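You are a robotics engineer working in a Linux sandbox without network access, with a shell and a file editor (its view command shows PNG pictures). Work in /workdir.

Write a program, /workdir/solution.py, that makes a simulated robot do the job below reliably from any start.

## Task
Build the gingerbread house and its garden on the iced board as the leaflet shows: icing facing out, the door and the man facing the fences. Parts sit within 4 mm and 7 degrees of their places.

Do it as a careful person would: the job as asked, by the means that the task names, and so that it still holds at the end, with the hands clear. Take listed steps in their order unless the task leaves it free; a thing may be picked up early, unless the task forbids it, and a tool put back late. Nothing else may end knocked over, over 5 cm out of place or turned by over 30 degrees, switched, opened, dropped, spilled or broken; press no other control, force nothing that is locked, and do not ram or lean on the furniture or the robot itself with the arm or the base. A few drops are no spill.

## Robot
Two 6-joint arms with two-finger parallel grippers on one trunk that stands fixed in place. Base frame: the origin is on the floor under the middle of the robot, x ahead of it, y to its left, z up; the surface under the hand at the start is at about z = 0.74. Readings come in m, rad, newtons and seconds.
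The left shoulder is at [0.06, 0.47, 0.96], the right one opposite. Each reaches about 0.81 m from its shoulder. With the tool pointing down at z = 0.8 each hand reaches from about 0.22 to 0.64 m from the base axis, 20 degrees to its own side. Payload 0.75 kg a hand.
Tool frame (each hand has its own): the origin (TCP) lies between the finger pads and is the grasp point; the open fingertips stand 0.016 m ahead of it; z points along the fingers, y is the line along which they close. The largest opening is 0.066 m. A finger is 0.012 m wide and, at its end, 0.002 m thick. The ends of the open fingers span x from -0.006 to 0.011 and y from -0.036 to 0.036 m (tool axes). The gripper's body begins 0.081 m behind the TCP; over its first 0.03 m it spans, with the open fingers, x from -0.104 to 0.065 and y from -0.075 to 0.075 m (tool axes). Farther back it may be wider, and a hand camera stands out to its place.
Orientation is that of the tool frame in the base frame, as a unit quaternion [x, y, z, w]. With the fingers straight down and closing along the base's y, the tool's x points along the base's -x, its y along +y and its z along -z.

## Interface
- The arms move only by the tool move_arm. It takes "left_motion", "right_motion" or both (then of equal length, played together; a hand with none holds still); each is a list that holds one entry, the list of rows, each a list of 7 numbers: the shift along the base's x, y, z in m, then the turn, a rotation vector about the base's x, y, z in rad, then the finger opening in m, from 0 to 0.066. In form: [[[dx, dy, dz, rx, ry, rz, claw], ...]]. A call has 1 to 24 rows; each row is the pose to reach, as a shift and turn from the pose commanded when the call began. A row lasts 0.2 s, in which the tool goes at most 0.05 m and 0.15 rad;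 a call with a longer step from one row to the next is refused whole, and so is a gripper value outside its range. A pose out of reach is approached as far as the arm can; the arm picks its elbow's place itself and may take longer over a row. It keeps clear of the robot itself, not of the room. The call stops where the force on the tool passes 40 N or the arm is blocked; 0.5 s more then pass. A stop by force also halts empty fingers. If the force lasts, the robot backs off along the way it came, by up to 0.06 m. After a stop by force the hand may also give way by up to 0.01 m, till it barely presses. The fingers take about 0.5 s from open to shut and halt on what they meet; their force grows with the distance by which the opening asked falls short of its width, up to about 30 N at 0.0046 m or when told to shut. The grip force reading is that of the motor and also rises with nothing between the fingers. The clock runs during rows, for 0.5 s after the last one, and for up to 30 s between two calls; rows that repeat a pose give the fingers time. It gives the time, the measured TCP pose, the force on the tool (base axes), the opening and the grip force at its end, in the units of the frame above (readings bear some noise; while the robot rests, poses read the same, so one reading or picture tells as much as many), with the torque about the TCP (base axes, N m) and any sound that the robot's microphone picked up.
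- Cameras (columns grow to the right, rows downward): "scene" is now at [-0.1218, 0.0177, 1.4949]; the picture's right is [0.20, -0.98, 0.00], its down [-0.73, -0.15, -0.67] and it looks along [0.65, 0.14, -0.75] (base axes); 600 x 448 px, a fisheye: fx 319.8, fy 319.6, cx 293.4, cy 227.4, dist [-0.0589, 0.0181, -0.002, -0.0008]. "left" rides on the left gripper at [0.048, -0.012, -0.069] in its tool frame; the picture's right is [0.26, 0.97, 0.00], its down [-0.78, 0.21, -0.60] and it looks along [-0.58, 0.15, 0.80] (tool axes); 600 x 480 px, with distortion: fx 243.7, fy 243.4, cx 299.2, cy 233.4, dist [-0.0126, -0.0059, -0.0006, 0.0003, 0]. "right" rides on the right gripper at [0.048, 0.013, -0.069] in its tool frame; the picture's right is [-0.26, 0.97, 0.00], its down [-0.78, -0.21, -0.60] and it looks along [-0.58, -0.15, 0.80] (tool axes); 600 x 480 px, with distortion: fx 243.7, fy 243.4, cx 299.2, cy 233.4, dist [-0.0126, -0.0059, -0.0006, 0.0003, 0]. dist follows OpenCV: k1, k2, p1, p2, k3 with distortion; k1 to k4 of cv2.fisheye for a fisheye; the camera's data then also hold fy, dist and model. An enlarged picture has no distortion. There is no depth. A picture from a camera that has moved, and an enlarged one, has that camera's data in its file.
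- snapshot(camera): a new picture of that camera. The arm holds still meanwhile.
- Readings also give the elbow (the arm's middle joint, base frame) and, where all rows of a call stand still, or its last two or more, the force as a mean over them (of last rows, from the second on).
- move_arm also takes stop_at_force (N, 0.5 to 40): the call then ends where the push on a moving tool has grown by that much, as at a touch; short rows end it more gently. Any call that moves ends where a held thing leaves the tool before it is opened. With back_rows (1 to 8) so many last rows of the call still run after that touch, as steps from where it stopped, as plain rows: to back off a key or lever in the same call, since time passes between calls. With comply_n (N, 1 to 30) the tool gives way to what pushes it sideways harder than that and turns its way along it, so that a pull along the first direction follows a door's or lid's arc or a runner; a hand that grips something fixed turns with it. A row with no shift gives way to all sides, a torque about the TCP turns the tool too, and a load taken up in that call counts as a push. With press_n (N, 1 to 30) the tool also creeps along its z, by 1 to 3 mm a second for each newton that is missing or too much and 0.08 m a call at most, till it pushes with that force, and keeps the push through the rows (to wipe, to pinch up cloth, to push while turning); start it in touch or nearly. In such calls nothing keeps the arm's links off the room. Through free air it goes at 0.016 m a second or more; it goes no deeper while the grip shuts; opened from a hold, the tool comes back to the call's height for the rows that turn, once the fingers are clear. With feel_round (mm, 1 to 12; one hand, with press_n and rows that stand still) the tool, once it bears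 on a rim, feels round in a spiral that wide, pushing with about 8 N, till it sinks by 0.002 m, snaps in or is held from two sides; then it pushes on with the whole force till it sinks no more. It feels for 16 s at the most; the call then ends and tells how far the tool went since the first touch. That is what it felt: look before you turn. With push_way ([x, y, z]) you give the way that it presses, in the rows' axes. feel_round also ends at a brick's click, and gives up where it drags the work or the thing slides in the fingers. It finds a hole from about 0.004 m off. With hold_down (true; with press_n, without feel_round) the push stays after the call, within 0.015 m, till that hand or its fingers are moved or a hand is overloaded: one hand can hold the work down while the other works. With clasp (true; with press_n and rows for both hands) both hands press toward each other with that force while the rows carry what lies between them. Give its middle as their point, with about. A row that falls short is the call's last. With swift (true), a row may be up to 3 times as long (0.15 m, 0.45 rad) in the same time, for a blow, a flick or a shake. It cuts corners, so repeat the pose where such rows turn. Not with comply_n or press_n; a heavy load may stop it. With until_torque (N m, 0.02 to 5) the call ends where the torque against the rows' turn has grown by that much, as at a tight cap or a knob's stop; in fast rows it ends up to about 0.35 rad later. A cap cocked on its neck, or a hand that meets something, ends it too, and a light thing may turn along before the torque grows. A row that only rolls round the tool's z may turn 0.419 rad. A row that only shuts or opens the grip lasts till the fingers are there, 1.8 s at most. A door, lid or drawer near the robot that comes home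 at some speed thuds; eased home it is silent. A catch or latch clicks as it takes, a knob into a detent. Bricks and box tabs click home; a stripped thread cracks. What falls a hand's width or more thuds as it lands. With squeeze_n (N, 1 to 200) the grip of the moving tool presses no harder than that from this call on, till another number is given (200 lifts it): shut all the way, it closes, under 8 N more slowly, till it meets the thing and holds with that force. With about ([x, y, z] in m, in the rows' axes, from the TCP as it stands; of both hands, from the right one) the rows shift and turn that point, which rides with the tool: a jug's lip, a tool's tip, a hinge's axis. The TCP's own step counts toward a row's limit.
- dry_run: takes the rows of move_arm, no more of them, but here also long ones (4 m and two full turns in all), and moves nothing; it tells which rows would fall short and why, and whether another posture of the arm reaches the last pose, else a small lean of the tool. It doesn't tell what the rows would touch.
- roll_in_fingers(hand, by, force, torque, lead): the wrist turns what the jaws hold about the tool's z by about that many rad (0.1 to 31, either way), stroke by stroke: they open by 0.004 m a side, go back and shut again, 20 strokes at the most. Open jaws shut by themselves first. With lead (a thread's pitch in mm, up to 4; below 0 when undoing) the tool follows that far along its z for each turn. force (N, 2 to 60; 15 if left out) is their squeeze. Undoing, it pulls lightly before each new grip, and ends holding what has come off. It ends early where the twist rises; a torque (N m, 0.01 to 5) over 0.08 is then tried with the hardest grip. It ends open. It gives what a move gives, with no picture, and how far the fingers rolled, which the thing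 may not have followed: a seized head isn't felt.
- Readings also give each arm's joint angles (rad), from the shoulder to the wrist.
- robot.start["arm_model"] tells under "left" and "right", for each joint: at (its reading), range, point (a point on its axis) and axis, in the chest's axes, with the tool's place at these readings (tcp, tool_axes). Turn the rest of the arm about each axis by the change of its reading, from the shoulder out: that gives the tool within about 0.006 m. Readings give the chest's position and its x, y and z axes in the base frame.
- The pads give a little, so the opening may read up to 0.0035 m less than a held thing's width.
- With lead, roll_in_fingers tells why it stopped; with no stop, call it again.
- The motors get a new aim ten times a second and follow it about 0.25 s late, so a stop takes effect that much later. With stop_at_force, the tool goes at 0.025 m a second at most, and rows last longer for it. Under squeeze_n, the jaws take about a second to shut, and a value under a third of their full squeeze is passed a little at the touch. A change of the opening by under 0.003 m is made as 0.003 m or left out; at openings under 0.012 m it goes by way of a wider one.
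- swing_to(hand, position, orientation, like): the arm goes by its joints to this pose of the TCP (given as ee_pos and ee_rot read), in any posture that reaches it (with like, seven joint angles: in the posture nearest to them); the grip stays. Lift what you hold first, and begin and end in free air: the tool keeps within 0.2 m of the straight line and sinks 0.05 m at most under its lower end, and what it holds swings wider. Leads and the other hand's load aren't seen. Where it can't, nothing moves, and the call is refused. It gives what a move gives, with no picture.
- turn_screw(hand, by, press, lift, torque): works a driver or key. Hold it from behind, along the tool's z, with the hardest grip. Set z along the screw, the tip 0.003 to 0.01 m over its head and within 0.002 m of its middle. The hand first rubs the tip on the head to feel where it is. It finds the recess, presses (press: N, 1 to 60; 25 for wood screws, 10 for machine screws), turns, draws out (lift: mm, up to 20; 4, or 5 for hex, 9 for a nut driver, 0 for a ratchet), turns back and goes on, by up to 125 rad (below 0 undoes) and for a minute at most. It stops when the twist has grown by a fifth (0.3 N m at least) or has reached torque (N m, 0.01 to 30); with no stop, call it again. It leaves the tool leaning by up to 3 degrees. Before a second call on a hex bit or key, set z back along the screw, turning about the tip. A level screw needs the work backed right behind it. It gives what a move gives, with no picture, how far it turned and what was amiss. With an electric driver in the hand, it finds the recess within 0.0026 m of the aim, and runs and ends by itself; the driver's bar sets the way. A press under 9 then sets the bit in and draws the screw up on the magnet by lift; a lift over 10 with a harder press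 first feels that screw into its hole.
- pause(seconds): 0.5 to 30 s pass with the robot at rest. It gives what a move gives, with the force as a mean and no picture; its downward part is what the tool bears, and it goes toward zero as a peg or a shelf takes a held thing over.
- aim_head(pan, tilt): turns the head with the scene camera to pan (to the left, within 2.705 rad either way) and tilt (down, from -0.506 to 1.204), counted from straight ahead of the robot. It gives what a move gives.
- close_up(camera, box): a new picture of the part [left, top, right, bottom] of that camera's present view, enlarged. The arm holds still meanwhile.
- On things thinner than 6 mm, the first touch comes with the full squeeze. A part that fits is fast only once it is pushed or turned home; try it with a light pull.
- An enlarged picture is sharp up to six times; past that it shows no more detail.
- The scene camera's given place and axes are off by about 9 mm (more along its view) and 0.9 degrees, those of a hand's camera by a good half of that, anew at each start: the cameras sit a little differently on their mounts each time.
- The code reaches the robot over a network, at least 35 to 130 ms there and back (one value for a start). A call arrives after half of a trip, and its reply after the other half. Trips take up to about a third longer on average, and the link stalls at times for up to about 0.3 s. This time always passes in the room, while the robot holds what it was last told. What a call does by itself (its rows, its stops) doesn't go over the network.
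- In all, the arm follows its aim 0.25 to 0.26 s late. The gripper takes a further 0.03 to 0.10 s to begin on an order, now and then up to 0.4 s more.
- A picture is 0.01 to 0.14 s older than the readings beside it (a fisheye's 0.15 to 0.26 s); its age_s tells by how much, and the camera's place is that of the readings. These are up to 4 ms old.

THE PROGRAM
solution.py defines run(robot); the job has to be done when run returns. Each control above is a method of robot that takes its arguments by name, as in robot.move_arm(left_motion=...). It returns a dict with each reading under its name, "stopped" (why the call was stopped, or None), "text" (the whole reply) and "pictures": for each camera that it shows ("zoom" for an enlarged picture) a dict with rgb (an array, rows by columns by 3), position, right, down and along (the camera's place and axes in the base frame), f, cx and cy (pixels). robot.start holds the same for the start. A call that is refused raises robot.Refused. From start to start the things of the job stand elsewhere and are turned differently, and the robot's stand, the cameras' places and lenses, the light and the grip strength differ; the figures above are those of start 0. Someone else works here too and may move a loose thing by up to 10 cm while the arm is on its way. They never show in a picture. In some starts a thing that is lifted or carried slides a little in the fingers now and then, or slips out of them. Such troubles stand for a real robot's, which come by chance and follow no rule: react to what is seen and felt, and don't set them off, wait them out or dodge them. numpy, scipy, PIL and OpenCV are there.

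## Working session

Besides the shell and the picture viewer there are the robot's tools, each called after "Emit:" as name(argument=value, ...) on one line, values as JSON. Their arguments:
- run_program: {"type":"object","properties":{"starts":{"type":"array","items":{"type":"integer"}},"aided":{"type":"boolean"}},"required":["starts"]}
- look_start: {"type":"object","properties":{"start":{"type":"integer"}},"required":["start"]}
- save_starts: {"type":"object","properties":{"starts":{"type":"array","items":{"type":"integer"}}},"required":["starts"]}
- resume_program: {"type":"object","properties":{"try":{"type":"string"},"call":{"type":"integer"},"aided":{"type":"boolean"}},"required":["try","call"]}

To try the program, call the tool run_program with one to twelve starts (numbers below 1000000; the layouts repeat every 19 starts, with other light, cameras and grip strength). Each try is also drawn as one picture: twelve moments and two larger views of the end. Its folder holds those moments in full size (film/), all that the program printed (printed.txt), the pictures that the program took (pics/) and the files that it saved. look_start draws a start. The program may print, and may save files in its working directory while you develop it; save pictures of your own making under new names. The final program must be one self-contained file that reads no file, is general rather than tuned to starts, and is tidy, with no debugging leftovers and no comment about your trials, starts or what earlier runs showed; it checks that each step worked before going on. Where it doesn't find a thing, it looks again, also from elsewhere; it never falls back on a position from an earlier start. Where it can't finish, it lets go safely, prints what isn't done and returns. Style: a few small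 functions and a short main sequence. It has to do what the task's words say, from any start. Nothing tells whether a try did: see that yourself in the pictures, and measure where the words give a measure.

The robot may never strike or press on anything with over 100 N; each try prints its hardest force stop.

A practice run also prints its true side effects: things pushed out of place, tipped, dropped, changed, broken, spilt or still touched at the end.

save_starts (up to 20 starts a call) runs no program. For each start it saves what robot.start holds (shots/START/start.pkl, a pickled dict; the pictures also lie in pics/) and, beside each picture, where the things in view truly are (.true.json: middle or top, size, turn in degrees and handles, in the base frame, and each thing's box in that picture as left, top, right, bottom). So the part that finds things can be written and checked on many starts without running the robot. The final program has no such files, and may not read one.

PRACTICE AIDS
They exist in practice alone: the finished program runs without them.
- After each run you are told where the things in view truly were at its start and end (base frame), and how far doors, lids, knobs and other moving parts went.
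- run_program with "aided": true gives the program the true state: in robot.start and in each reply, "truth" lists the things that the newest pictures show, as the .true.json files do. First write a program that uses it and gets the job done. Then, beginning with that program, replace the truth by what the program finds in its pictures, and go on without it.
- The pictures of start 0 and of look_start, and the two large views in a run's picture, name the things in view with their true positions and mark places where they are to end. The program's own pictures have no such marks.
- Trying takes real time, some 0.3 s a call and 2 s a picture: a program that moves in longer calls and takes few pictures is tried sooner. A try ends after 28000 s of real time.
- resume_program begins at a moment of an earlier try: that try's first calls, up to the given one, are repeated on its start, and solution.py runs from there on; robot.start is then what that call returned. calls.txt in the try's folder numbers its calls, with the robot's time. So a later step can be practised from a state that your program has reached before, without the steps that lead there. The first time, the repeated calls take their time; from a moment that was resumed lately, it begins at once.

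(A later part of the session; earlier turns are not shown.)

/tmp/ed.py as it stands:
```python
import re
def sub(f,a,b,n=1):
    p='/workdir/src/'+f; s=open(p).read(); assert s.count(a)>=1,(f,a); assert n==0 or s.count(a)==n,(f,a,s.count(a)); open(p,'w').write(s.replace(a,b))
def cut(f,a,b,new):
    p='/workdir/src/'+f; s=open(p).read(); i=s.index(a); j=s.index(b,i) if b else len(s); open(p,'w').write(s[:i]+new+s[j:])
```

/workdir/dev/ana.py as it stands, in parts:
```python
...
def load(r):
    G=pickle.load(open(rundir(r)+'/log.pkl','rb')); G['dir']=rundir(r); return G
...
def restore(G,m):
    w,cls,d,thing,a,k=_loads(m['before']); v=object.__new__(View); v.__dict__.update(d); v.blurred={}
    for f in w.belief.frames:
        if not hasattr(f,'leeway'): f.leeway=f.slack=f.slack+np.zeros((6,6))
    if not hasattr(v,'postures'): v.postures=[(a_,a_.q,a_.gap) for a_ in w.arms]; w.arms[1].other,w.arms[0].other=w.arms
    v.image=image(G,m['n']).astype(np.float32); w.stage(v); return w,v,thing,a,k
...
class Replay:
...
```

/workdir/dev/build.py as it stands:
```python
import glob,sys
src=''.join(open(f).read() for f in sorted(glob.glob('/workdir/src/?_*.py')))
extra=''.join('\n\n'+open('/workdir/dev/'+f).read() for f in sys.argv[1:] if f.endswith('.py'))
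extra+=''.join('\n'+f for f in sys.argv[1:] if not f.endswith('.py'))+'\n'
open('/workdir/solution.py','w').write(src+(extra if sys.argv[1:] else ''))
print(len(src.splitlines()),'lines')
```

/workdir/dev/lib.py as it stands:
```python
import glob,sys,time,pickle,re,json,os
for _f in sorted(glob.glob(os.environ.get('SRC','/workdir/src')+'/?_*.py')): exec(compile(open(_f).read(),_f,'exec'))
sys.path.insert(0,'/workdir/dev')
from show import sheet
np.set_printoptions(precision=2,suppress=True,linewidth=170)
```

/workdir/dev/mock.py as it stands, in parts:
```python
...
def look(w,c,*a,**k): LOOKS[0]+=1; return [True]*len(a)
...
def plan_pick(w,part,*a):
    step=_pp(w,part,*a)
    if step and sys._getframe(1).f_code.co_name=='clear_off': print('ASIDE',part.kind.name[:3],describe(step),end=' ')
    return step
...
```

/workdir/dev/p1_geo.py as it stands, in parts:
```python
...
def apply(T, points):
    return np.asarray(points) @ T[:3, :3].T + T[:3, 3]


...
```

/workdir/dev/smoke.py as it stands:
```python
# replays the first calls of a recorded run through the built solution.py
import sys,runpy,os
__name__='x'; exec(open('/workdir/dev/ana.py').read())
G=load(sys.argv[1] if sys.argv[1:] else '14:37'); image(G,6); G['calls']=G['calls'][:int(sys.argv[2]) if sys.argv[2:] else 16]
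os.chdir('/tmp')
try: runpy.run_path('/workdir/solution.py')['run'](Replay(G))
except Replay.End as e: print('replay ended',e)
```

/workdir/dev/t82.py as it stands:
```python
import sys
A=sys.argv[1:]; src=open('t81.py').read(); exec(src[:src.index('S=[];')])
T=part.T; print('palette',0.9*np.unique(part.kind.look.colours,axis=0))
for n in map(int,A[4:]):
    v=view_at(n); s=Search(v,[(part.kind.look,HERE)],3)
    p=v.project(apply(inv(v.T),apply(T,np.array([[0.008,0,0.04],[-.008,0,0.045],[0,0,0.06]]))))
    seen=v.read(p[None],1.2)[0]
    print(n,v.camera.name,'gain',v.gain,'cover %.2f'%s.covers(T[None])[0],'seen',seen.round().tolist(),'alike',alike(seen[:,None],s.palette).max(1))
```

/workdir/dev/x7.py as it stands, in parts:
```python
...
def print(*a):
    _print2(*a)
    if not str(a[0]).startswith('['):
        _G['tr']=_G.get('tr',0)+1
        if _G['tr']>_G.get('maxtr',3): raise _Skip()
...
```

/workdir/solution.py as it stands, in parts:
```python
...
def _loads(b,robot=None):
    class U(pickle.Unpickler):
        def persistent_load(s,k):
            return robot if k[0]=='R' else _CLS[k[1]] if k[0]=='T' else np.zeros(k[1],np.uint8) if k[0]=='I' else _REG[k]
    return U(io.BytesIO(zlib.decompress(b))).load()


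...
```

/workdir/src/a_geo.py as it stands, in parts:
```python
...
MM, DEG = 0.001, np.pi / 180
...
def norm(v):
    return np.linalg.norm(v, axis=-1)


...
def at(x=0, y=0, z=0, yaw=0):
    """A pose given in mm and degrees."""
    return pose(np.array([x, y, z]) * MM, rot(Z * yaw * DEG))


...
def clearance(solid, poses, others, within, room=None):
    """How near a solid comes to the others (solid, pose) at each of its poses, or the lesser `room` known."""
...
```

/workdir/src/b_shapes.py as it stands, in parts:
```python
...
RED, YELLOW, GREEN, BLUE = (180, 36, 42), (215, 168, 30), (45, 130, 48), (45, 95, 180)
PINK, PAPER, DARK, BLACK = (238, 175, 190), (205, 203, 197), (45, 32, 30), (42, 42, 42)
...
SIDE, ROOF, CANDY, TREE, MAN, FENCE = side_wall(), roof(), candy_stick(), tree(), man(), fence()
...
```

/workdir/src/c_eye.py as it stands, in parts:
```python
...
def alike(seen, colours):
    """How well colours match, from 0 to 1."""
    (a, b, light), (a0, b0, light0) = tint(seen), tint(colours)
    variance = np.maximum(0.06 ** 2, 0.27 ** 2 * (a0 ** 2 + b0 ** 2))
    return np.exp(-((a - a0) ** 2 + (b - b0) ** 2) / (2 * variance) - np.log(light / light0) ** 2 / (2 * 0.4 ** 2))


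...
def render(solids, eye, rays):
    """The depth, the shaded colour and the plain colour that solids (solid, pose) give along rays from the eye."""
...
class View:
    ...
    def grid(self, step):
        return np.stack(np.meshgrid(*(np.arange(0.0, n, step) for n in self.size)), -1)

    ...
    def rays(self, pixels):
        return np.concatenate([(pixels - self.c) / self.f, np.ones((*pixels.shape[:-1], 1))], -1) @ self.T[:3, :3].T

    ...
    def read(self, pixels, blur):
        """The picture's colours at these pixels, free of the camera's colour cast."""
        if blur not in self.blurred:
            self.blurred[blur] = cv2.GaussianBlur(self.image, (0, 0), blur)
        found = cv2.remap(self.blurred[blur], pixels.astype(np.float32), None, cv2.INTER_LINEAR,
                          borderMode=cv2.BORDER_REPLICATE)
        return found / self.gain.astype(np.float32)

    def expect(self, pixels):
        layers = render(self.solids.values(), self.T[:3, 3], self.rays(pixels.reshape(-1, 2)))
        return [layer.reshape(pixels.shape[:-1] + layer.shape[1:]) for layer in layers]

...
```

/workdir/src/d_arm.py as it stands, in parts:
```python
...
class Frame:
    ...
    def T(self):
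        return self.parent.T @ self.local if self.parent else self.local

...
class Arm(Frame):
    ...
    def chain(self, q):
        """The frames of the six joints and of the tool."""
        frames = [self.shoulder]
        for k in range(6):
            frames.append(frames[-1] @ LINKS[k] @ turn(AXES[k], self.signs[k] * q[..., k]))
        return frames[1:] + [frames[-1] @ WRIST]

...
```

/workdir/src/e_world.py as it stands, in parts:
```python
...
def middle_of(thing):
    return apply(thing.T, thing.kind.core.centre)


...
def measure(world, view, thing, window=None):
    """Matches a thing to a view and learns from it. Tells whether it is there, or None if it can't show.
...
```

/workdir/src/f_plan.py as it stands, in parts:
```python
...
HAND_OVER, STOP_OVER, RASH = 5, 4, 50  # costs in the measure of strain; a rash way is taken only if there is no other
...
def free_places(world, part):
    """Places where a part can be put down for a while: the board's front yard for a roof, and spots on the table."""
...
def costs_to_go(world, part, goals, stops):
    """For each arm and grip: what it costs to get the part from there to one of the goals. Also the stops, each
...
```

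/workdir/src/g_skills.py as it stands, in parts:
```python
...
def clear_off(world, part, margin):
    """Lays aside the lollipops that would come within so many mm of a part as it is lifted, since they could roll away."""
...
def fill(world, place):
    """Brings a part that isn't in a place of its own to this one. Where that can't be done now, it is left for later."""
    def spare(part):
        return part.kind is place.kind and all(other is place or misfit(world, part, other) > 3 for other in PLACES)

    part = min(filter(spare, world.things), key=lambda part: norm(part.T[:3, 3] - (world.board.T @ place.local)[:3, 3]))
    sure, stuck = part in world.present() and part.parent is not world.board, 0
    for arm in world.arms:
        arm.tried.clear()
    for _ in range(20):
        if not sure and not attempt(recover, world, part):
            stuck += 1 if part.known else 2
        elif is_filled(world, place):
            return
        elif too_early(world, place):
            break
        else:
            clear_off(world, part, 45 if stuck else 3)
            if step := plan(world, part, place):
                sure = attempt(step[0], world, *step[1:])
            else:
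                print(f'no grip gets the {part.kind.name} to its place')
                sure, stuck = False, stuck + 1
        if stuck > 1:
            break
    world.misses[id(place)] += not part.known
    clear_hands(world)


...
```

```bash
cd /workdir/dev; ls ../runs/*/log.pkl | sed 's/.*runs.//; s/_start.*//' | sort | uniq -c | tr '\n' ' '; nproc; sed -n 1,12p ../src/b_shapes.py; sed -n 95,200p ../src/b_shapes.py
cat > t83.py <<'E'
# seen colours against the model's, per kind and colour
import sys,collections
A=sys.argv[1:]; __name__='x'; exec(open('/workdir/dev/ana.py').read())
acc=collections.defaultdict(list)
for d in A:
    G=load(os.path.basename(d)); rng=np.random.default_rng(0)
    for name in _KINDS:
        ms=[m for m in G['meas'] if m['name']==name and m['r'] and m['fits'][-1][0]>0.6 and m['fits'][-1][1]>100]
        for k in rng.permutation(len(ms))[:8]:
            m=ms[k]
            try: w,v,t,a,kk=restore(G,m)
            except Exception as e: continue
            v.T=m['camT']; v.solids[t]=t.kind.look,m['T']
            px=v.grid(4); depth,col,paint=v.expect(px)
            own=render([v.solids[t]],v.T[:3,3],v.rays(px.reshape(-1,2)))[0].reshape(depth.shape)
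            seen=v.read(px,1.0)
            for c in np.unique(t.kind.look.colours,axis=0):
                mask=cv2.erode(((own<=depth+1e-6)&(own<9)&(np.abs(paint-c).max(-1)<1)).astype(np.uint8),np.ones((3,3)))>0
                if mask.sum()>8: acc[name,tuple(c.astype(int).tolist()),m['cam'][0]=='s'].append((np.median(seen[mask],0),np.median(seen[mask]/col[mask]*c,0)))
for k,v in sorted(acc.items()):
    v=np.array(v); print(k,len(v),'seen',np.median(v[:,0],0).round(),'unshaded',np.median(v[:,1],0).round(),'alike q10,50,90',np.quantile(alike(v[:,0],0.9*np.array(k[1])),[.1,.5,.9]))
E
```

```text
      1 005       4 007       3 008       1 009       4 010       8 011       1 012       2 013       2 014      12 016       1 019       3 020       3 021       3 022       3 023      12 024      12 027 2


# ---------------------------------------------------------------- the kit (mm; x to the right, y to the back, z up)

WALL, CLOTH, PLATE, ICING = (170, 165, 155), (88, 113, 136), (200, 203, 205), (236, 228, 214)
BISCUIT, WOOD, WAFER, COCOA = (178, 104, 55), (205, 165, 108), (200, 170, 100), (80, 45, 25)
RED, YELLOW, GREEN, BLUE = (180, 36, 42), (215, 168, 30), (45, 130, 48), (45, 95, 180)
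PINK, PAPER, DARK, BLACK = (238, 175, 190), (205, 203, 197), (45, 32, 30), (42, 42, 42)
SPINS = turn(2, np.arange(0, 360, 15) * DEG)
LYING = turn(0, -90 * DEG)

# Where a part can be gripped: the point between the pads, the line along which they close, the width there,
    peg = slab([foot + s * w * down + h * out for w, h in ((6.4, -1), (6.4, 8), (4.8, 11.7)) for s in (1, -1)])
    body = [slab([*both_sides([(55, 0), (55, APEX - 55)]), (0, APEX)]), *mirrored(peg)]
    border = piping([(-50.3, 18.2), (-50.3, 64.4), (0, 113.7), (50.3, 64.4), (50.3, 18.2)])
    pinches = by_faces(75, [(0, 104), (0, 78), (26, 78), (42, 54), (42, 28), (0, 12), (30, 12)])
    pinches += [Pinch((s * (foot[0] + h), 0, foot[1] + h), unit([s, 0, -1]), 13, depth, cost, squeeze=10)
                for s in (1, -1) for h, depth, cost in ((3.5, 7, 15.5), (3.5, 2.5, 15), (5, 2.5, 15.5))]
    return Kind(name, [(points, BISCUIT) for points in body], border + icing, pinches)


def door_gable():
    icing = [(slab([(15.2, 17.6), *arc(0, 48.5, 15.2, 0, 180, 8), (-15.2, 17.6)], -4.6, -3.9), RED)]
    icing += piping([(16.2, 18.2), *arc(0, 48.5, 16.2, 0, 180, 8), (-16.2, 18.2)]) + piping(arc(0, 86.8, 8, n=10), 1.8, GREEN)
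    icing += [stud(x, 29 + 14.1 * k, 3.9, colour) for x in (33, -33) for k, colour in enumerate((YELLOW, GREEN, PINK))]
    return gable('door gable', icing)


def window_gable():
    icing = piping(arc(0, 58.6, 18)) + piping([(-18, 58.6), (18, 58.6)], 1.1) + piping([(0, 40.6), (0, 76.6)], 1.1)
    return gable('window gable', icing + [stud(0, 58.6, 3.6, YELLOW)] + [stud(x, 27, 3.9, BLUE) for x in (-30, -10, 10, 30)])


def side_wall():
    icing = [(box(x - 11, x + 11, -4.3, -3.9, 23, 47), YELLOW) for x in (-19, 19)]
    for x, k in itertools.product((-19, 19), (-1, 0, 1)):
        icing += piping([(x - 11, 35 + 12 * k), (x + 11, 35 + 12 * k)], 1) + piping([(x + 11 * k, 23), (x + 11 * k, 47)], 1)
    pinches = by_faces(45, [(0, 50), (0, 34), (10, 56), (21, 56), (31, 55), (31, 28), (0, 12)])
    pinches += [pinch for x in (0, 25, -25) for pinch in by_edges(x, 31.5, Z, 63, 5 + abs(x) / 8)]
    return Kind('side wall', [(box(-41, 41, -4, 4, 0, 63), BISCUIT)], icing, pinches)


def tree():
    tiers = [(23.9, 18), (11.2, 40.3)], [(18.6, 40.3), (7.5, 60.7)], [(12.7, 60.7), (0.8, 85)]
    body = [(slab(both_sides(outline)), BISCUIT) for outline in ([(9, 0), (9, 18)], *tiers)]
    icing = [(slab(both_sides([(max(x - 1.1, 0.1), min(z, 83)) for x, z in tier]), -4.4, 4.4), GREEN) for tier in tiers]
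    icing += [stud(x, z, 2.3, colour) for x, z, colour in ((-1, 65, RED), (5, 46, PINK), (-7, 29, YELLOW), (11, 24, RED))]
    pinches = by_faces(48, [(0, 64), (0, 47), (0, 28), (10, 25), (0, 10)]) + by_edges(0, 9, X, 18, 3) + by_edges(0, 41, X, 36, 5)
    return Kind('tree', body, icing, pinches)


def man():
    outlines = (both_sides([(14, 0), (14, 8.5), (11, 35)]), arc(0, 58.3, 10.7)[1:],
                both_sides([(21.8, 35), (23, 44.7), (11, 46.8), (4, 48.8)]))
    icing = [stud(0, 24.8 + 8.1 * k, 2.5, colour) for k, colour in enumerate((RED, GREEN, RED))]
    icing += [stud(x, 60.6, 1.6, ICING) for x in (-4, 4)] + piping(arc(0, 57.3, 5.5, 205, 335, 3), 1)
    pinches = by_faces(45, [(0, 58), (0, 41), (14, 40), (0, 16)])
    pinches += by_edges(0, 58.3, X, 21, 0.8) + by_edges(0, 41, X, 46, 1.2) + by_edges(0, 24, X, 24, 2)
    return Kind('man', [(slab(outline), BISCUIT) for outline in outlines], icing, pinches)


def fence():
    body = [box(-28, 28, -4, 4, 0, 30.2), *(slab([(x - 7, 30.2), (x + 7, 30.2), (x, 42)]) for x in (-21, -7, 7, 21))]
    icing = [(box(-26.4, 26.4, -4.2, 4.2, z - 1.9, z + 1.9), COCOA) for z in (19.4, 28.7)]
    pinches = by_faces(25, [(0, 25), (7, 27), (19, 26), (0, 10)]) + by_edges(0, 21, X, 56, 2)
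    return Kind('fence', [(points, WAFER) for points in body], icing, pinches, SPINS[::12])


def roof():
    plate = mirrored(box(7.8, 47.5, -66, 66, 0, 8)) + [box(-7.8, 7.8, *y, 0, 8) for y in ((-66, -51), (-41, 41), (51, 66))]
    body = [(points, BISCUIT) for points in plate] + [(lathe(0, 0, [(10.9, 8), (10.9, 25.5), (9, 27.5)]), PINK)]
    icing = [sweet(s * 31, s * (2.5 - k) * 20.6, 8, 3.5, (YELLOW, GREEN, RED)[k % 3]) for s in (1, -1) for k in range(6)]
    pinches = [Pinch((0, 0, 20), T[:3, 0], 22, 7, 0) for T in SPINS[:12]]
    pinches += [Pinch((x, y, 4), Z, 8, 6, 4) for x, y in ((36, 0), (24, 57), (-24, 57))]
    return Kind('roof', body, icing, pinches, SPINS[::12], [HERE])


def lollipop(name, colour):
    head = lathe(0, 0, [(r, BALL + z) for r, z in arc(0, 0, 11.4, -80, 80, 8)], 16)
    body = [(head, colour), (lathe(0, 0, [(12.3, 61.2), (12.3, 65.6)], 16), colour),
            (lathe(0, 0, [(1.1, 0), (2.2, 1.8), (2.2, 63)], 12), ICING)]
    pinches = [Pinch((0, 0, BALL), rot(Y * slant * DEG) @ X, 24, 5, abs(slant) / 25) for slant in range(-54, 55, 18)]
    return Kind(name, body, (), pinches, SPINS, [turn(0, 81 * DEG)])


def candy_stick():
    pinches = [Pinch((0, 0, z), X, 13, 3.5, 0.03 * z) for z in (0, 22, 45)]
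    body = [(lathe(0, 0, [(6.5, -63), (6.5, 63)]), (215, 208, 200))]
    return Kind('candy stick', body, (), pinches, np.vstack([SPINS, SPINS @ turn(0, np.pi)]), [LYING])


def candy_rest():
    blocks = [p for y in (-45, 45) for p in mirrored(slab([(0, 0), (16, 0), (16, 13), (6.6, 13), (0, 10)], y - 4, y + 4))]
    return Kind('candy rest', [(points, WOOD) for points in (box(-16, 16, -51.4, 51.4, 0, 4), *blocks)])


def leaflet():
    sheet = apply(turn(0, -LEAN * DEG), box(-210, 210, 0, 2, 0, 303))
    return Kind('leaflet', [(sheet, PAPER)])


APEX, PEG, BALL, LEAN = 120.8, 48, 63.4, 29
GABLES = DOOR, WINDOW = door_gable(), window_gable()
SIDE, ROOF, CANDY, TREE, MAN, FENCE = side_wall(), roof(), candy_stick(), tree(), man(), fence()
LOLLIES = RED_LOLLY, YELLOW_LOLLY = lollipop('red lollipop', RED), lollipop('yellow lollipop', YELLOW)
WALL_SLOTS = (SIDE, 0, -105), (SIDE, 0, -35), (DOOR, 0, 35), (WINDOW, 0, 105)
TRIM_SLOTS = (FENCE, -42, -85), (FENCE, 42, -85), (MAN, 0, 0), (TREE, -42, 85), (TREE, 42, 85)
HOLDERS = [(lathe(x, 0, [(8.9, 10), (8.9, 26.4)]), WOOD) for x in (-64, 64)]
BOARD, LEAFLET = iced_board(), leaflet()

# The things that hold parts at first, with their parts.
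STANDS = {
    stand('wall stand', 66, 125, WALL_SLOTS): [(kind, at(x, y, 10.5)) for kind, x, y in WALL_SLOTS],
    stand('trimmings stand', 88, 110, TRIM_SLOTS, HOLDERS): [(kind, at(x, y, 10.5)) for kind, x, y in TRIM_SLOTS],
    candy_rest(): [(CANDY, at(z=18.5) @ LYING)],
}
LOOSE = ROOF, ROOF, *LOLLIES
```

```bash
cd /workdir/dev; timeout 500 python t83.py ../runs/024_* 2>&1 | tail -90
```

```text
('candy rest', (205, 165, 108), False) 24 seen [174. 139. 101.] unshaded [176. 140. 101.] alike q10,50,90 [0.83 0.91 0.96]
('candy rest', (205, 165, 108), True) 12 seen [138. 110.  75.] unshaded [142. 114.  78.] alike q10,50,90 [0.73 0.79 0.87]
('candy stick', (215, 208, 200), False) 74 seen [191. 122. 116.] unshaded [197. 129. 122.] alike q10,50,90 [0.   0.07 0.76]
('candy stick', (215, 208, 200), True) 22 seen [243. 183. 179.] unshaded [253. 186. 180.] alike q10,50,90 [0.1  0.52 0.76]
('door gable', (178, 104, 55), False) 42 seen [101.  57.  29.] unshaded [142.  78.  40.] alike q10,50,90 [0.27 0.51 0.94]
('door gable', (178, 104, 55), True) 54 seen [130.  78.  42.] unshaded [197. 118.  64.] alike q10,50,90 [0.66 0.89 0.95]
('door gable', (180, 36, 42), False) 6 seen [163.  44.  47.] unshaded [251.  68.  72.] alike q10,50,90 [0.29 0.86 0.96]
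('door gable', (180, 36, 42), True) 49 seen [169.  44.  47.] unshaded [261.  68.  72.] alike q10,50,90 [0.72 0.86 0.89]
('door gable', (236, 228, 214), False) 2 seen [223. 221. 216.] unshaded [226. 222. 218.] alike q10,50,90 [0.93 0.94 0.95]
('fence', (80, 45, 25), False) 3 seen [29. 21. 14.] unshaded [44. 33. 21.] alike q10,50,90 [0.07 0.08 0.11]
('fence', (200, 170, 100), False) 57 seen [150. 119.  77.] unshaded [163. 136.  88.] alike q10,50,90 [0.39 0.77 0.88]
('fence', (200, 170, 100), True) 38 seen [159. 134.  89.] unshaded [216. 179. 121.] alike q10,50,90 [0.73 0.84 0.91]
('iced board', (45, 32, 30), False) 9 seen [42. 31. 26.] unshaded [42. 31. 26.] alike q10,50,90 [0.04 0.72 0.92]
('iced board', (45, 130, 48), False) 33 seen [ 49. 111.  54.] unshaded [ 56. 130.  63.] alike q10,50,90 [0.41 0.65 0.84]
('iced board', (45, 130, 48), True) 28 seen [ 51. 129.  61.] unshaded [ 59. 150.  71.] alike q10,50,90 [0.68 0.72 0.77]
('iced board', (180, 36, 42), False) 8 seen [93. 25. 30.] unshaded [143.  39.  47.] alike q10,50,90 [0.1  0.4  0.55]
('iced board', (180, 36, 42), True) 15 seen [104.  28.  35.] unshaded [159.  43.  54.] alike q10,50,90 [0.44 0.55 0.64]
('iced board', (200, 203, 205), False) 57 seen [191. 199. 206.] unshaded [191. 199. 206.] alike q10,50,90 [0.81 0.93 0.98]
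('iced board', (200, 203, 205), True) 39 seen [185. 192. 198.] unshaded [185. 192. 198.] alike q10,50,90 [0.91 0.96 0.98]
('iced board', (236, 228, 214), False) 56 seen [150. 147. 138.] unshaded [183. 178. 173.] alike q10,50,90 [0.44 0.71 0.95]
('iced board', (236, 228, 214), True) 39 seen [166. 166. 162.] unshaded [224. 221. 210.] alike q10,50,90 [0.74 0.85 0.93]
('leaflet', (205, 203, 197), True) 12 seen [186. 183. 181.] unshaded [188. 185. 183.] alike q10,50,90 [0.99 1.   1.  ]
('man', (178, 104, 55), False) 77 seen [107.  64.  34.] unshaded [157.  93.  50.] alike q10,50,90 [0.46 0.66 0.88]
('man', (178, 104, 55), True) 19 seen [118.  67.  34.] unshaded [165.  98.  53.] alike q10,50,90 [0.49 0.76 0.87]
('red lollipop', (180, 36, 42), False) 67 seen [158.  38.  40.] unshaded [172.  42.  44.] alike q10,50,90 [0.36 0.86 0.96]
('red lollipop', (180, 36, 42), True) 28 seen [200.  43.  46.] unshaded [207.  44.  48.] alike q10,50,90 [0.82 0.88 0.96]
('red lollipop', (236, 228, 214), False) 31 seen [148. 147. 143.] unshaded [225. 226. 218.] alike q10,50,90 [0.44 0.72 0.88]
('red lollipop', (236, 228, 214), True) 1 seen [221. 220. 218.] unshaded [221. 220. 218.] alike q10,50,90 [0.93 0.93 0.93]
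('roof', (45, 130, 48), False) 16 seen [ 49. 123.  52.] unshaded [ 49. 123.  52.] alike q10,50,90 [0.58 0.82 0.93]
('roof', (178, 104, 55), False) 50 seen [150.  93.  53.] unshaded [150.  93.  53.] alike q10,50,90 [0.74 0.84 0.96]
('roof', (178, 104, 55), True) 46 seen [160.  98.  56.] unshaded [162. 100.  57.] alike q10,50,90 [0.85 0.93 0.96]
('roof', (180, 36, 42), False) 12 seen [155.  40.  38.] unshaded [155.  40.  38.] alike q10,50,90 [0.72 0.83 0.89]
('roof', (215, 168, 30), False) 11 seen [193. 148.  29.] unshaded [193. 148.  29.] alike q10,50,90 [0.74 0.95 0.99]
('roof', (238, 175, 190), False) 49 seen [176. 125. 126.] unshaded [186. 135. 142.] alike q10,50,90 [0.28 0.75 0.97]
('roof', (238, 175, 190), True) 39 seen [209. 155. 162.] unshaded [238. 176. 185.] alike q10,50,90 [0.9  0.98 0.99]
('side wall', (178, 104, 55), False) 72 seen [109.  66.  37.] unshaded [139.  82.  45.] alike q10,50,90 [0.24 0.64 0.89]
('side wall', (178, 104, 55), True) 24 seen [130.  76.  41.] unshaded [170. 101.  57.] alike q10,50,90 [0.56 0.89 0.97]
('side wall', (215, 168, 30), False) 4 seen [155. 120.  24.] unshaded [239. 185.  36.] alike q10,50,90 [0.83 0.86 0.89]
('side wall', (215, 168, 30), True) 4 seen [176. 135.  19.] unshaded [272. 209.  30.] alike q10,50,90 [0.82 0.89 0.97]
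('tree', (45, 130, 48), False) 15 seen [42. 96. 49.] unshaded [ 65. 148.  75.] alike q10,50,90 [0.51 0.56 0.62]
('tree', (45, 130, 48), True) 41 seen [ 47. 106.  51.] unshaded [ 71. 159.  76.] alike q10,50,90 [0.54 0.62 0.76]
('tree', (178, 104, 55), False) 55 seen [104.  63.  33.] unshaded [116.  68.  35.] alike q10,50,90 [0.12 0.59 0.95]
('tree', (178, 104, 55), True) 36 seen [149.  85.  43.] unshaded [178. 105.  57.] alike q10,50,90 [0.53 0.96 0.98]
('trimmings stand', (110, 80, 50), False) 15 seen [136. 113.  83.] unshaded [136. 113.  83.] alike q10,50,90 [0.32 0.47 0.64]
('trimmings stand', (205, 165, 108), False) 87 seen [185. 151. 106.] unshaded [188. 153. 107.] alike q10,50,90 [0.79 0.91 0.97]
('trimmings stand', (205, 165, 108), True) 9 seen [166. 135.  92.] unshaded [172. 140.  96.] alike q10,50,90 [0.93 0.96 0.97]
('wall stand', (110, 80, 50), False) 2 seen [127. 101.  71.] unshaded [127. 101.  71.] alike q10,50,90 [0.57 0.65 0.74]
('wall stand', (205, 165, 108), False) 47 seen [173. 141.  98.] unshaded [178. 146. 101.] alike q10,50,90 [0.55 0.93 0.99]
('wall stand', (205, 165, 108), True) 12 seen [149. 118.  79.] unshaded [162. 130.  88.] alike q10,50,90 [0.84 0.87 0.92]
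('window gable', (45, 95, 180), False) 1 seen [ 47.  67. 105.] unshaded [ 66.  95. 147.] alike q10,50,90 [0.3 0.3 0.3]
('window gable', (45, 95, 180), True) 1 seen [ 55. 111. 196.] unshaded [ 55. 112. 197.] alike q10,50,90 [0.83 0.83 0.83]
('window gable', (178, 104, 55), False) 66 seen [119.  72.  40.] unshaded [146.  87.  49.] alike q10,50,90 [0.45 0.77 0.96]
('window gable', (178, 104, 55), True) 30 seen [125.  73.  39.] unshaded [188. 111.  59.] alike q10,50,90 [0.66 0.86 0.95]
('window gable', (236, 228, 214), False) 7 seen [103.  98.  90.] unshaded [105.  98.  90.] alike q10,50,90 [0.   0.24 0.49]
('yellow lollipop', (215, 168, 30), False) 67 seen [153. 121.  24.] unshaded [177. 140.  26.] alike q10,50,90 [0.3  0.77 0.99]
('yellow lollipop', (215, 168, 30), True) 28 seen [243. 195.  27.] unshaded [249. 200.  29.] alike q10,50,90 [0.8  0.82 0.95]
('yellow lollipop', (236, 228, 214), False) 26 seen [162. 153. 142.] unshaded [216. 216. 203.] alike q10,50,90 [0.51 0.78 0.96]
('yellow lollipop', (236, 228, 214), True) 1 seen [271. 272. 271.] unshaded [271. 272. 271.] alike q10,50,90 [0.74 0.74 0.74]
```

```bash
cd /workdir; cp -r src old/src_11; timeout 60 python - <<'E'
exec(open('/tmp/ed.py').read())
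sub('b_shapes.py',"PINK, PAPER, DARK, BLACK = (238, 175, 190), (205, 203, 197), (45, 32, 30), (42, 42, 42)","PINK, FIR, PAPER, DARK, BLACK = (238, 175, 190), (70, 148, 79), (205, 203, 197), (45, 32, 30), (42, 42, 42)")
sub('b_shapes.py',"-4.4, 4.4), GREEN) for tier in tiers]","-4.4, 4.4), FIR) for tier in tiers]")
E
cd dev; timeout 200 python t82.py 027:241 228 tree 258,167,750 129 132 134 136 169 223 | cut -c1-60; timeout 200 python t81.py 027:241 228 tree 258,167,750 129 132;  timeout 200 python t81.py 027:241 228 tree 258,167,750 166 169; cat t57.py | head -20
```

```text
palette [[ 63.  133.2  71.1]
 [160.2  93.6  49.5]
 [162.   32.4  37.8]
 [193.5 151.2  27. ]
 [214.2 157.5 171. ]]
129 scene gain [0.95 0.9  0.83] cover 0.20 seen [[58.0, 125.
132 left gain [1.04 0.95 0.86] cover 0.10 seen [[86.0, 153.0
134 left gain [1.02 0.95 0.86] cover 0.18 seen [[68.0, 127.0
136 left gain [1.05 0.96 0.88] cover 0.18 seen [[80.0, 152.0
169 left gain [1.1  1.03 0.94] cover 0.11 seen [[83.0, 139.0
223 left gain [1.18 1.05 0.94] cover 0.11 seen [[75.0, 131.0
132 [249. 168. 746.] tilt 94 yaw 56 ny -0.96 [0.23 0.06]
132 [249. 167. 746.] tilt 95 yaw 55 ny 0.95 [0.22 0.07]
132 [245. 164. 754.] tilt 103 yaw 53 ny 0.97 [0.21 0.02]
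support ['0.63/292/378', '0.63/226/298']
support ['0.64/250/324', '0.68/107/147']
support ['0.78/313/401', '0.39/211/277']
169 [250. 171. 742.] tilt 90 yaw 58 ny -1.00 [0.23 0.12]
169 [250. 171. 742.] tilt 90 yaw 59 ny 1.00 [0.23 0.12]
support ['0.73/239/311', '0.67/297/362']
support ['0.80/195/254', '0.76/241/292']
# true leans of gables and walls that stand on the board, over time
import sys
A=sys.argv[1:]; __name__='x'; exec(open('/workdir/dev/ana.py').read())
for R in sorted(os.listdir('/workdir/runs')):
    if R[:3] not in A: continue
    G=load(R); out={}
    for c in G['calls']:
        tr=c[3].get('truth') or (); b=next((x for x in tr if x['name']=='iced board'),None)
        if not b or not c[3].get('pictures'): continue
        for t in tr:
            d=np.round((np.array(t['centre'])-b['centre'])/MM).astype(int)
            if 'gable' in t['name'] and abs(d[1])<8 and 52<d[2]<61:
                k=t['name'][12:14]; v=t.get('tilt',0)*(1 if d[0]>=(81 if k=='wi' else -12) else -1); L=out.setdefault(k,[(0,0)])
                if abs(v-L[-1][1])>2: L.append((c[0],v))
    print(R[1:3]+':'+R[9:],*(k+' '+' '.join('%d:%d'%x for x in L[1:]) for k,L in out.items()),sep=' | ')
```

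```bash
cd /workdir/dev; cat > t84.py <<'E'
import sys
A=sys.argv[1:]; __name__='x'; exec(open('/workdir/dev/ana.py').read())
_fit=fit; F=[]
def fit(*a,**k):
    m=_fit(*a,**k); F.append(m); return m
out=[]
for d in A[1:]:
    G=load(os.path.basename(d)); rng=np.random.default_rng(0)
    ms=[m for m in G['meas'] if m['name']==A[0]]
    for k in rng.permutation(len(ms))[:14]:
        m=ms[k]; w,v,t,a,kk=restore(G,m); F.clear(); r=measure(w,v,t,*a,**kk); c=t.kind.core.centre
        out.append((m['r'],r,m['fits'][-1][0],F[-1].share,m['fits'][-1][1],F[-1].count,norm(apply(t.T,c)-apply(m['T'],c))/MM,m['cam'][0]=='s'))
import collections
print(collections.Counter((o[0],o[1]) for o in out))
o=np.array([x[2:] for x in out if x[0] and x[1]],float)
for s in 0,1: print(s,o[o[:,5]==s].mean(0),np.quantile(o[o[:,5]==s][:,4],[.5,.9,1]))
E
timeout 550 python t84.py tree ../runs/024_*
```

```text
Counter({(True, True): 152, (None, None): 8, (False, True): 6, (False, False): 2})
0 [  0.68   0.72 251.01 251.86   0.03   0.  ] [0.01 0.09 0.14]
1 [  0.8    0.8  289.98 290.11   0.05   1.  ] [0.03 0.11 0.24]
```

```bash
cd /workdir/dev; cat > t85.py <<'E'
import sys
A=sys.argv[1:]; __name__='x'; exec(open('/workdir/dev/ana.py').read())
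G=load(A[0]); R=Replay(G); print({k:v[0] for k,v in G['cks'].items()}); w=_loads(G['cks'][int(A[1])][1],R)
part=next(t for t in w.things if t.kind is CANDY)
rising = np.array([at(z=rise) @ part.T for rise in range(4, 30, 5)])
for o in w.loose[2:]:
    print(o.kind.name,np.round(middle_of(o)/MM),np.round(apply(o.T,np.array([[0,0,0],[0,0,.0634]]))/MM),clearance(part.kind.core, rising, [(o.kind.core, o.T)], 0.05)/MM)
    value = costs_to_go(w, o, list(itertools.chain(*free_places(w, o))), [])[0]
    print(value.min(), bool(plan_pick(w,o,value,RASH)),bool(plan_pick(w,o,value,np.inf)))
print('candy',np.round(apply(part.T,np.array([[0,0,-.063],[0,0,.063]]))/MM), RASH)
for t in G['calls'][70][3]['truth']:
    if 'lolli' in t['name'] or 'candy' in t['name']: print(t)
E
timeout 300 python t85.py 027:231 72; cat ../src/f_plan.py
```

```text
{72: 'plan yellow lollipop', 84: 'plan yellow lollipop', 102: 'plan yellow lollipop', 124: 'end'}
red lollipop [ 696. -454.  749.] [[ 716. -485.  743.]
 [ 682. -432.  753.]] [50. 50. 50. 50. 50. 50.]
0.0 True True
yellow lollipop [ 421. -470.  773.] [[ 424. -494.  801.]
 [ 420. -453.  753.]] [20.07 18.33 17.34 15.97 15.17 14.82]
0.0 True True
candy [[ 442. -479.  758.]
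 [ 563. -513.  759.]] 50
{'name': 'red lollipop', 'centre': [0.701, -0.452, 0.748], 'size': [0.024, 0.024, 0.075], 'yaw': 15.0, 'tilt': 81, 'foot_top_z': [0.726, 0.77]}
{'name': 'yellow lollipop', 'centre': [0.426, -0.468, 0.772], 'size': [0.024, 0.024, 0.075], 'yaw': -110.0, 'tilt': 139, 'foot_top_z': [0.733, 0.81]}
{'name': 'candy stick', 'centre': [0.505, -0.493, 0.758], 'size': [0.013, 0.013, 0.126], 'yaw': -105.0, 'tilt': 90, 'foot_top_z': [0.752, 0.765]}
{'name': 'candy rest', 'centre': [0.505, -0.493, 0.748], 'size': [0.032, 0.1, 0.016], 'yaw': -105.0, 'tilt': 0, 'foot_top_z': [0.74, 0.756]}


# ---------------------------------------------------------------- planning

BACK = at(z=-60)  # from a grip to where the open hand hovers before it
HAND_OVER, STOP_OVER, RASH = 5, 4, 50  # costs in the measure of strain; a rash way is taken only if there is no other
Grips = namedtuple('Grips', 'poses pinches gaps costs swaps')


def opening(pinch):
    return min(WIDE, round(pinch.width + abs(pinch.skew) / 2) + 9)


def pads(pinch):
    """Where a pinch's point lies in the tool's frame."""
    return at(finger_middle(TIP - pinch.depth), 0, TIP - pinch.depth)


def askew(pinch):
    """From the hand's pose square to a part to the one with the pinch's skew."""
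    return pads(pinch) @ turn(0, pinch.skew * DEG) @ inv(pads(pinch))


def fits(kind, hands, gap):
    """Which of these poses of the open hand, with the ways to them, are clear of a part."""
    free = np.all([clearance(solid, hands, [(kind.core, HERE)], 9 * MM) > 8 * MM for solid in (*palm(1), palm(-1)[1])], 0)
    for back, need in (0, 1), (15, 1), (35, 1), (60, 10):
        free &= clearance(fingers(gap), hands @ at(z=-back), [(kind.core, HERE)], 11 * MM) > need * MM
    return free


@functools.cache
def grips_of(kind):
    """The hand's poses on a part, with their pinches, openings and costs, and the cost of a hand-over between any two."""
    poses, pinches, spins = [], [], turn(1, np.arange(0, 360, 7.5 if kind.round else 15) * DEG)
    for pinch in kind.pinches:
        frames = [pose(np.array(pinch.point) * MM, axes(np.cross(pinch.axis, Y if pinch.axis[1] ** 2 < 0.4 else X), s * pinch.axis))
                  for s in ((1,) if kind.round else (1, -1))]
        hands = np.vstack([T @ spins @ inv(pads(pinch)) for T in frames])
        poses.append(hands[fits(kind, hands, opening(pinch))])
        pinches += [pinch] * len(poses[-1])
    poses = np.vstack(poses)
    swaps = np.min([swap_costs(kind, S @ poses, poses) for S in kind.turns], 0)
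    return Grips(poses, pinches, np.array([*map(opening, pinches)]), np.array([pinch.cost for pinch in pinches]), swaps)


def swap_costs(kind, given, taken):
    """The cost of a hand-over between any two of these poses of the hands, judged by a few balls along each hand.
    On a lollipop's head the fingers of both hands pass between each other. A wafer may crack between two hands."""
    tips = [(x, y, z, r) for x, z, r in ((3, 10, 7), (2, -6, 12)) for y in ((-15, 15) if kind in LOLLIES else (0,))]
    balls = np.array([*tips, (0, 0, -30, 20), (0, 0, -58, 26), (0, 0, -110, 60), (50, 0, -88, 22), (-85, 0, -118, 42)]) * MM
    a, b = (apply(poses, balls[:, :3]) for poses in (given, taken))
    room = functools.reduce(np.minimum, (cdist(a[:, i], b[:, j]) - balls[i, 3] - balls[j, 3]
                                         for i, j in itertools.product(range(len(balls)), repeat=2)))
    return np.where(room > 5 * MM, HAND_OVER + 2 * np.clip(1 - room / (20 * MM), 0, 1) + RASH * (kind is FENCE), np.inf)


def room_of(arm, q, gap, obstacles, within, load=None):
    """How near the arm comes to the obstacles at each of these joint angles; its bulky parts need 6 mm more."""
    (claws, hands), *bulk = arm.bodies(q, gap)
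    room = clearance(claws, hands, obstacles, within)
    if load:
        room = clearance(load.kind.core, hands @ load.local, obstacles, within, room)
    for solid, poses in bulk[:3]:
        room = clearance(solid, poses, obstacles, within + 6 * MM, room + 6 * MM) - 6 * MM
    return room


def stance_costs(arm, way, gaps, obstacles):
    """The cost of gripping or letting go at each of the hand's poses way[0], with the hover behind it and the way from it.
    One that may brush past something is a last resort."""
    hands = way[0]
    stops = [hands, hands @ BACK, way[-1], hands @ at(z=-25), *way[1:-1]]
    q = arm.solve(np.array(stops))
    costs = np.where(np.abs(q - q[0]).max((0, 2)) < 1.2, strain(q).max(0), np.inf)
    for T in arm.tried:  # what has failed once is less likely to work
        costs += 3 * ((norm(hands[:, :3, 3] - T[:3, 3]) < 25 * MM) & (norm(hands[:, :3, :3] - T[:3, :3]).max(1) < 0.45))
    for gap in np.unique(gaps):
        worst = np.full(len(hands), np.inf)
        for k, need in enumerate([1, 6, 4] + [1] * (len(stops) - 3)):
            live = np.flatnonzero((gaps == gap) & np.isfinite(costs) & (worst > -1.5))
            worst[live] = np.minimum(worst[live], room_of(arm, q[k, live], gap, obstacles, (need + 7) * MM) / MM - need)
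        costs += np.where(worst > -1.5, 3 * np.clip(1 - worst / 7, 0, 1) ** 2 + 25 * (worst < 0), np.inf)
    return costs


def grip_costs(world, part, way, arm, poses, gaps):
    """For each grip (columns) and each of the part's turns (rows): the cost of an arm's using it along the part's way."""
    hands = way[:, None, None] @ part.kind.turns[:, None] @ poses
    costs = stance_costs(arm, hands.reshape(len(way), -1, 4, 4), np.tile(gaps, hands.shape[1]), world.obstacles(part))
    return costs.reshape(hands.shape[1:3])


def bearers(world, place):
    """The gables, if the place hangs on them."""
    on_house = place.kind in (SIDE, ROOF, CANDY) and abs(place.local[1, 3] - 35 * MM) < MM
    return [part for part in world.carried_by(world.board) if part.kind in GABLES] if on_house else []


def footing(world, place):
    """The frame in which a place is given: the board's, but a place between the gables follows them as they lean."""
    gables, shift = bearers(world, place), 0
    if len(gables) == 2 and place.kind is not CANDY:
        height = 60 * MM if place.kind is SIDE else 90 * MM
        shift = np.clip(np.mean([apply(part.local, height * Z)[1] for part in gables]) - 35 * MM, -2.5 * MM, 2.5 * MM)
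    return world.board.T @ pose(shift * Y)


def way_in(world, place):
    """All poses that the part, as it is held, would have on the hand's way to and at a place."""
    return footing(world, place) @ (place.way if place.lean is HERE else np.insert(place.way, 1, place.local @ place.lean, axis=0))


def free_places(world, part):
    """Places where a part can be put down for a while: the board's front yard for a roof, and spots on the table."""
    yard = clearance(ROOF.core, (world.board.T @ YARD.local)[None], world.obstacles(part, world.board), 0.01)
    yield [YARD] if part.kind is ROOF and yard > 4 * MM else []
    reach = part.kind.core.radius
    spots = np.array([pose(spot) for spot in table_spots(world.table, 0.03, 0.7 * reach + 0.05)])
    disc = Solid([(lathe(0, 0, [(reach / MM, 2), (reach / MM, 30)], 12), CLOTH)])
    spots = spots[clearance(disc, spots, world.obstacles(part)[1:], 0.02) > 10 * MM]
    ease = [np.abs(norm(spots[:, :2, 3] - arm.shoulder[:2, 3]) - 0.42) for arm in world.arms]
    best = {cost.argmin() for cost in (*ease, np.maximum(*ease))} if len(spots) else ()
    for rest in part.kind.rests:
        yield [straight(part.kind, inv(world.board.T) @ spots[k] @ S @ rest, 5) for k in best for S in SPINS[:12:3]]


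def costs_to_go(world, part, goals, stops):
    """For each arm and grip: what it costs to get the part from there to one of the goals. Also the stops, each
    with the cost of going on from it."""
    def stances(place):
        way = way_in(world, place)
        return np.array([grip_costs(world, part, way, arm, grips.poses, grips.gaps).min(0) for arm in world.arms])

    grips = grips_of(part.kind)
    final, between = np.min([stances(goal) + goal.cost for goal in goals], 0), [stances(stop) for stop in stops]
    value = final + grips.costs
    for _ in range(2):
        stops = [stop._replace(cost=STOP_OVER + (costs + value).min()) for stop, costs in zip(stops, between)]
        handed = (grips.swaps + value[::-1, None]).min(2)
        value = grips.costs + np.min([final, handed, *(costs + stop.cost for costs, stop in zip(between, stops))], 0)
    return value, stops


def meeting(world, part, giver, grip):
    """The giver's joint angles for handing the part to the other arm in this grip, and that hand's pose on it; or None."""
    taker, grips = giver.other, grips_of(part.kind)
    given, best = inv(part.local), (np.inf, None)
    obstacles = world.obstacles(part)
    own, others = ([fingers(pinch.width), fingers(opening(pinch)), arm.lens, arm.palm]
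                   for arm, pinch in ((giver, giver.pinch), (taker, grips.pinches[grip])))
    for taken in part.kind.turns[::len(part.kind.turns) // 25 + 1] @ grips.poses[grip]:
        hands = np.array([part.local @ taken @ at(z=-back) for back in (0, 20, 40, 60)])
        if any(clearance(solid, hands, [(solid, HERE) for solid in own], 0.01).min() < 3 * MM for solid in others):
            continue
        across = given[:3, 2] - taken[:3, 2]
        frame = pose(part.kind.core.centre, axes(across, given[:3, 2] + taken[:3, 2] + 0.1 * given[:3, 0]))
        poses = np.array([pose((x, y, z), axes(-giver.side * Y + tilt * X, X)) @ R @ inv(frame) for R in SPINS[::2]
                          for x in (0.33, 0.41) for y in (-0.06, 0, 0.06) for z in (0.93, 0.98, 1.04) for tilt in (0, 0.4, -0.4)])
        q = [arm.solve(poses @ T) for arm, T in ((giver, given), (giver, given @ BACK), (taker, taken), (taker, taken @ BACK))]
        costs = sum(map(strain, q)) + 12 * (poses @ frame)[:, 2, 3] + 0.3 * np.abs(q[0] - giver.q) @ LEVERS
        costs[~(np.maximum(np.abs(q[0] - q[1]), np.abs(q[2] - q[3])).max(1) < 1)] = np.inf
        for k in np.argsort(costs)[:60]:
            if costs[k] < best[0] and all(room_of(arm, angles[k, None], 30, obstacles, 0.03, part if angles is q[0] else None) > 0.025
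                                          for arm, angles in zip((giver, giver, taker, taker), q)):
                best = costs[k], (q[0][k], taken)
    return best[1]


def route(world, arm, goal):
    """Joint angles by which an arm gets to the goal, or None. It keeps the clearer of all things, the farther it is from both ends."""
    obstacles, ends = world.obstacles(arm.load, arms=[arm.other]), np.array([arm.q, goal])
    gap = arm.gap if arm.load else max(arm.gap, arm.claw)
    spare = room_of(arm, ends, gap, obstacles, 0.03, arm.load)

    def free(q):
        need = (np.minimum(0.7 * spare, spare - MM) + growth * np.abs(q[:, None] - ends) @ LEVERS).min(1).clip(max=0.022)
        return room_of(arm, q, gap, obstacles, 0.025, arm.load) >= need

    chance, hands = np.random.default_rng(0), arm.true_chain(ends)[-1]
    nodes = [arm.home, *arm.solve(hands @ BACK), *arm.solve(at(z=60) @ hands), *arm.solve(at(z=120) @ hands)]
    nodes += [end + (0, -up, out * up, 0, 0, 0) for end in (*ends, ends.mean(0)) for up in (0.1, 0.2, 0.35, 0.6) for out in (0, 0.7)]
    for count, growth in (0, 0.1), (15, 0.1), (0, 0.04), (100, 0.015):
        nodes += [chance.normal(end, (0.3, 0.3, 0.3, 0.3, 0.3, 0.2)) - (0, 0.2, 0, 0, 0, 0)
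                  for end in (*ends, ends.mean(0)) for _ in range(count)]
        q = np.array([node for node in nodes if np.isfinite(strain(node))])
        q = np.vstack([ends, q[free(q)]])
        lengths, passed = np.abs(q[:, None] - q) @ LEVERS + 0.1, set()
        for _ in range(150):
            before, path = dijkstra(lengths, indices=1, return_predecessors=True)[1], [0]
            while path[-1] >= 0:
                path.append(before[path[-1]])
            if len(path) == 2:
                break
            for a, b in itertools.pairwise(path[:-1]):
                if (a, b) not in passed and not free(np.linspace(q[a], q[b], int(lengths[a, b] / 0.02))).all():
                    lengths[a, b] = lengths[b, a] = np.inf
                    break
                passed.add((a, b))
            else:
                return q[path[1:-1]]


def travel(world, arm, goal, insist=True):
    """Where the other arm bars the way, it goes home first, unless this one is on its way to that one's load."""
    if np.abs(goal - arm.q) @ LEVERS > 0.004:
        path = route(world, arm, goal)
        if path is None and insist and (arm.other.load is None or goal is arm.home):
            travel(world, arm.other, arm.other.home, False)
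            path = route(world, arm, goal)
        if path is None:
            raise Trouble(f'no way for the {arm.name} arm')
        for q in path:
            arm.sweep(q)


def park(world, *arms):
    for arm in arms:
        if np.abs(arm.q - arm.home).max() > 0.1:
            travel(world, arm, arm.home)


def viewpoints(world, arm, target, distance, room, slopes=(45, 62, 80)):
    """Joint angles from which an arm's camera sees a point past the fingertips, the easiest first."""
    sights = [turn(2, heading) @ turn(1, (90 + slope) * DEG) @ S for heading in np.arange(0, 360, 30) * DEG
              for slope in slopes for S in SPINS[::4]]
    hands = pose(target) @ np.array(sights) @ at(z=-distance / MM) @ turn(0, -18 * DEG) @ inv(arm.camera.local)
    q = arm.solve(hands[(hands @ inv(WRIST))[:, 0, 3] > 0.08])
    q = q[strain(q) < 1.5]
    q = q[room_of(arm, q, WIDE, world.obstacles(arm.load, arms=[arm.other]), room + MM, arm.load) > room]
    return q[np.argsort(strain(q) + 0.3 * np.abs(q - arm.q) @ LEVERS)]
```

```bash
cd /workdir; timeout 60 python - <<'E'
exec(open('/tmp/ed.py').read())
sub('g_skills.py',"clear_off(world, part, 45 if stuck else 3)","clear_off(world, part, 45 if stuck else 5)")
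E
python dev/build.py; wc -l solution.py; head -30 solution.py; (timeout 250 python dev/smoke.py 24:190 100 2>&1 | tail -3) ; cd dev; (timeout 280 python mock.py 3 7 2>&1 | tail -12); grep -n "_G\|truth\|pickle\|open(" ../solution.py | head; python -m pyflakes ../solution.py 2>&1 | head
```

```text
2159 lines
2159 solution.py
"""Builds the gingerbread house and its garden.

Models of the parts are matched to the pictures. A Kalman filter turns the matches into the poses of the parts
and the errors of the arms and cameras. For each part a planner then picks grips, with a hand-over or a stop on
the way where one arm can't do it all, and each step is checked before the next is planned.
"""
import functools
import itertools
from collections import Counter, namedtuple

import cv2
import numpy as np
from scipy.linalg import block_diag
from scipy.sparse.csgraph import dijkstra
from scipy.spatial import ConvexHull
from scipy.spatial.distance import cdist
from scipy.spatial.transform import Rotation

MM, DEG = 0.001, np.pi / 180
X, Y, Z = np.eye(3)
HERE = np.eye(4)
TABLE = 0.74


class Trouble(Exception):
    """A step didn't go as planned."""


# ---------------------------------------------------------------- poses (4 x 4) and twists (shift, turn)

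replay ended close_up
== layout 3 unknown: []
WINDOW pick:l(0,78,w8) hand:l(-26,78,w8) put_:r0(z-0.3) DOOR G pick:l(0,78,w8) put_:l0(z-0.7) SIDE W pick:l(-21,56,w8) put_:l11(z-0.9) SIDE W pick:l(-31,55,w8) hand:l(21,56,w8) put_:r0(z-1.0) ROOF pick:l(0,20,w22) put_:lYARD(z-0.9) {route 4 1s} pick:r(0,20,w22) put_:r0(z-0.9) {route 4 1s} ROOF pick:l(0,20,w22) put_:l0(z-0.9) CANDY  ASIDE yel pick:r(0,63,w24) pick:r(0,0,w13) put_:r0(z-0.9) TREE pick:r(0,64,w8) hand:r(-10,25,w8) put_:l0(z-0.7) TREE pick:r(0,47,w8) put_:r0(z-0.9) RED LO pick:r(0,63,w24) put_:r0(z-0.5) {route 3 6s} YELLOW pick:r(0,63,w24) put_:r0(z-0.4) MAN pick:r(0,58,w21) put_:r0(z-1.0) FENCE pick:r(-7,27,w8) put_:r0(z-1.0) FENCE pick:r(-7,27,w8) put_:r0(z-1.0)   time 48 s, sim 796 s, looks 277
== layout 7 unknown: []
WINDOW pick:l(0,104,w8) hand:l(-42,28,w8) put_:r0(z-0.7) DOOR G pick:l(0,78,w8) put_:l0(z-0.7) SIDE W pick:l(-21,56,w8) put_:l11(z-0.9) SIDE W pick:l(31,28,w8) hand:l(10,56,w8) put_:r11(z-0.9) ROOF pick:l(0,20,w22) put_:lYARD(z-0.9) pick:r(0,20,w22) put_:r0(z-0.8) {route 4 1s} ROOF pick:l(0,20,w22) put_:l0(z-0.1) CANDY  ASIDE yel pick:r(0,63,w24) pick:r(0,0,w13) put_:r0(z-0.8) TREE pick:r(0,64,w8) hand:r(-10,25,w8) put_:l0(z-0.7) TREE pick:r(0,47,w8) put_:r0(z-0.9) RED LO pick:r(0,63,w24) put_:r0(z-0.3) YELLOW pick:r(0,63,w24) put_:r0(z-0.5) MAN pick:r(0,58,w21) put_:r0(z-1.0) FENCE pick:r(0,21,w56) put_:r0(z-1.0) FENCE pick:r(7,27,w8) put_:r0(z-1.0)   time 36 s, sim 790 s, looks 277
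python3.13: No module named pyflakes
```

```bash
cd /workdir; cp -r src old/src_12; cp solution.py old/solution_12.py; md5sum solution.py
```

```text
ae1a0798b465a152b669a3b0872df8a7  solution.py
```

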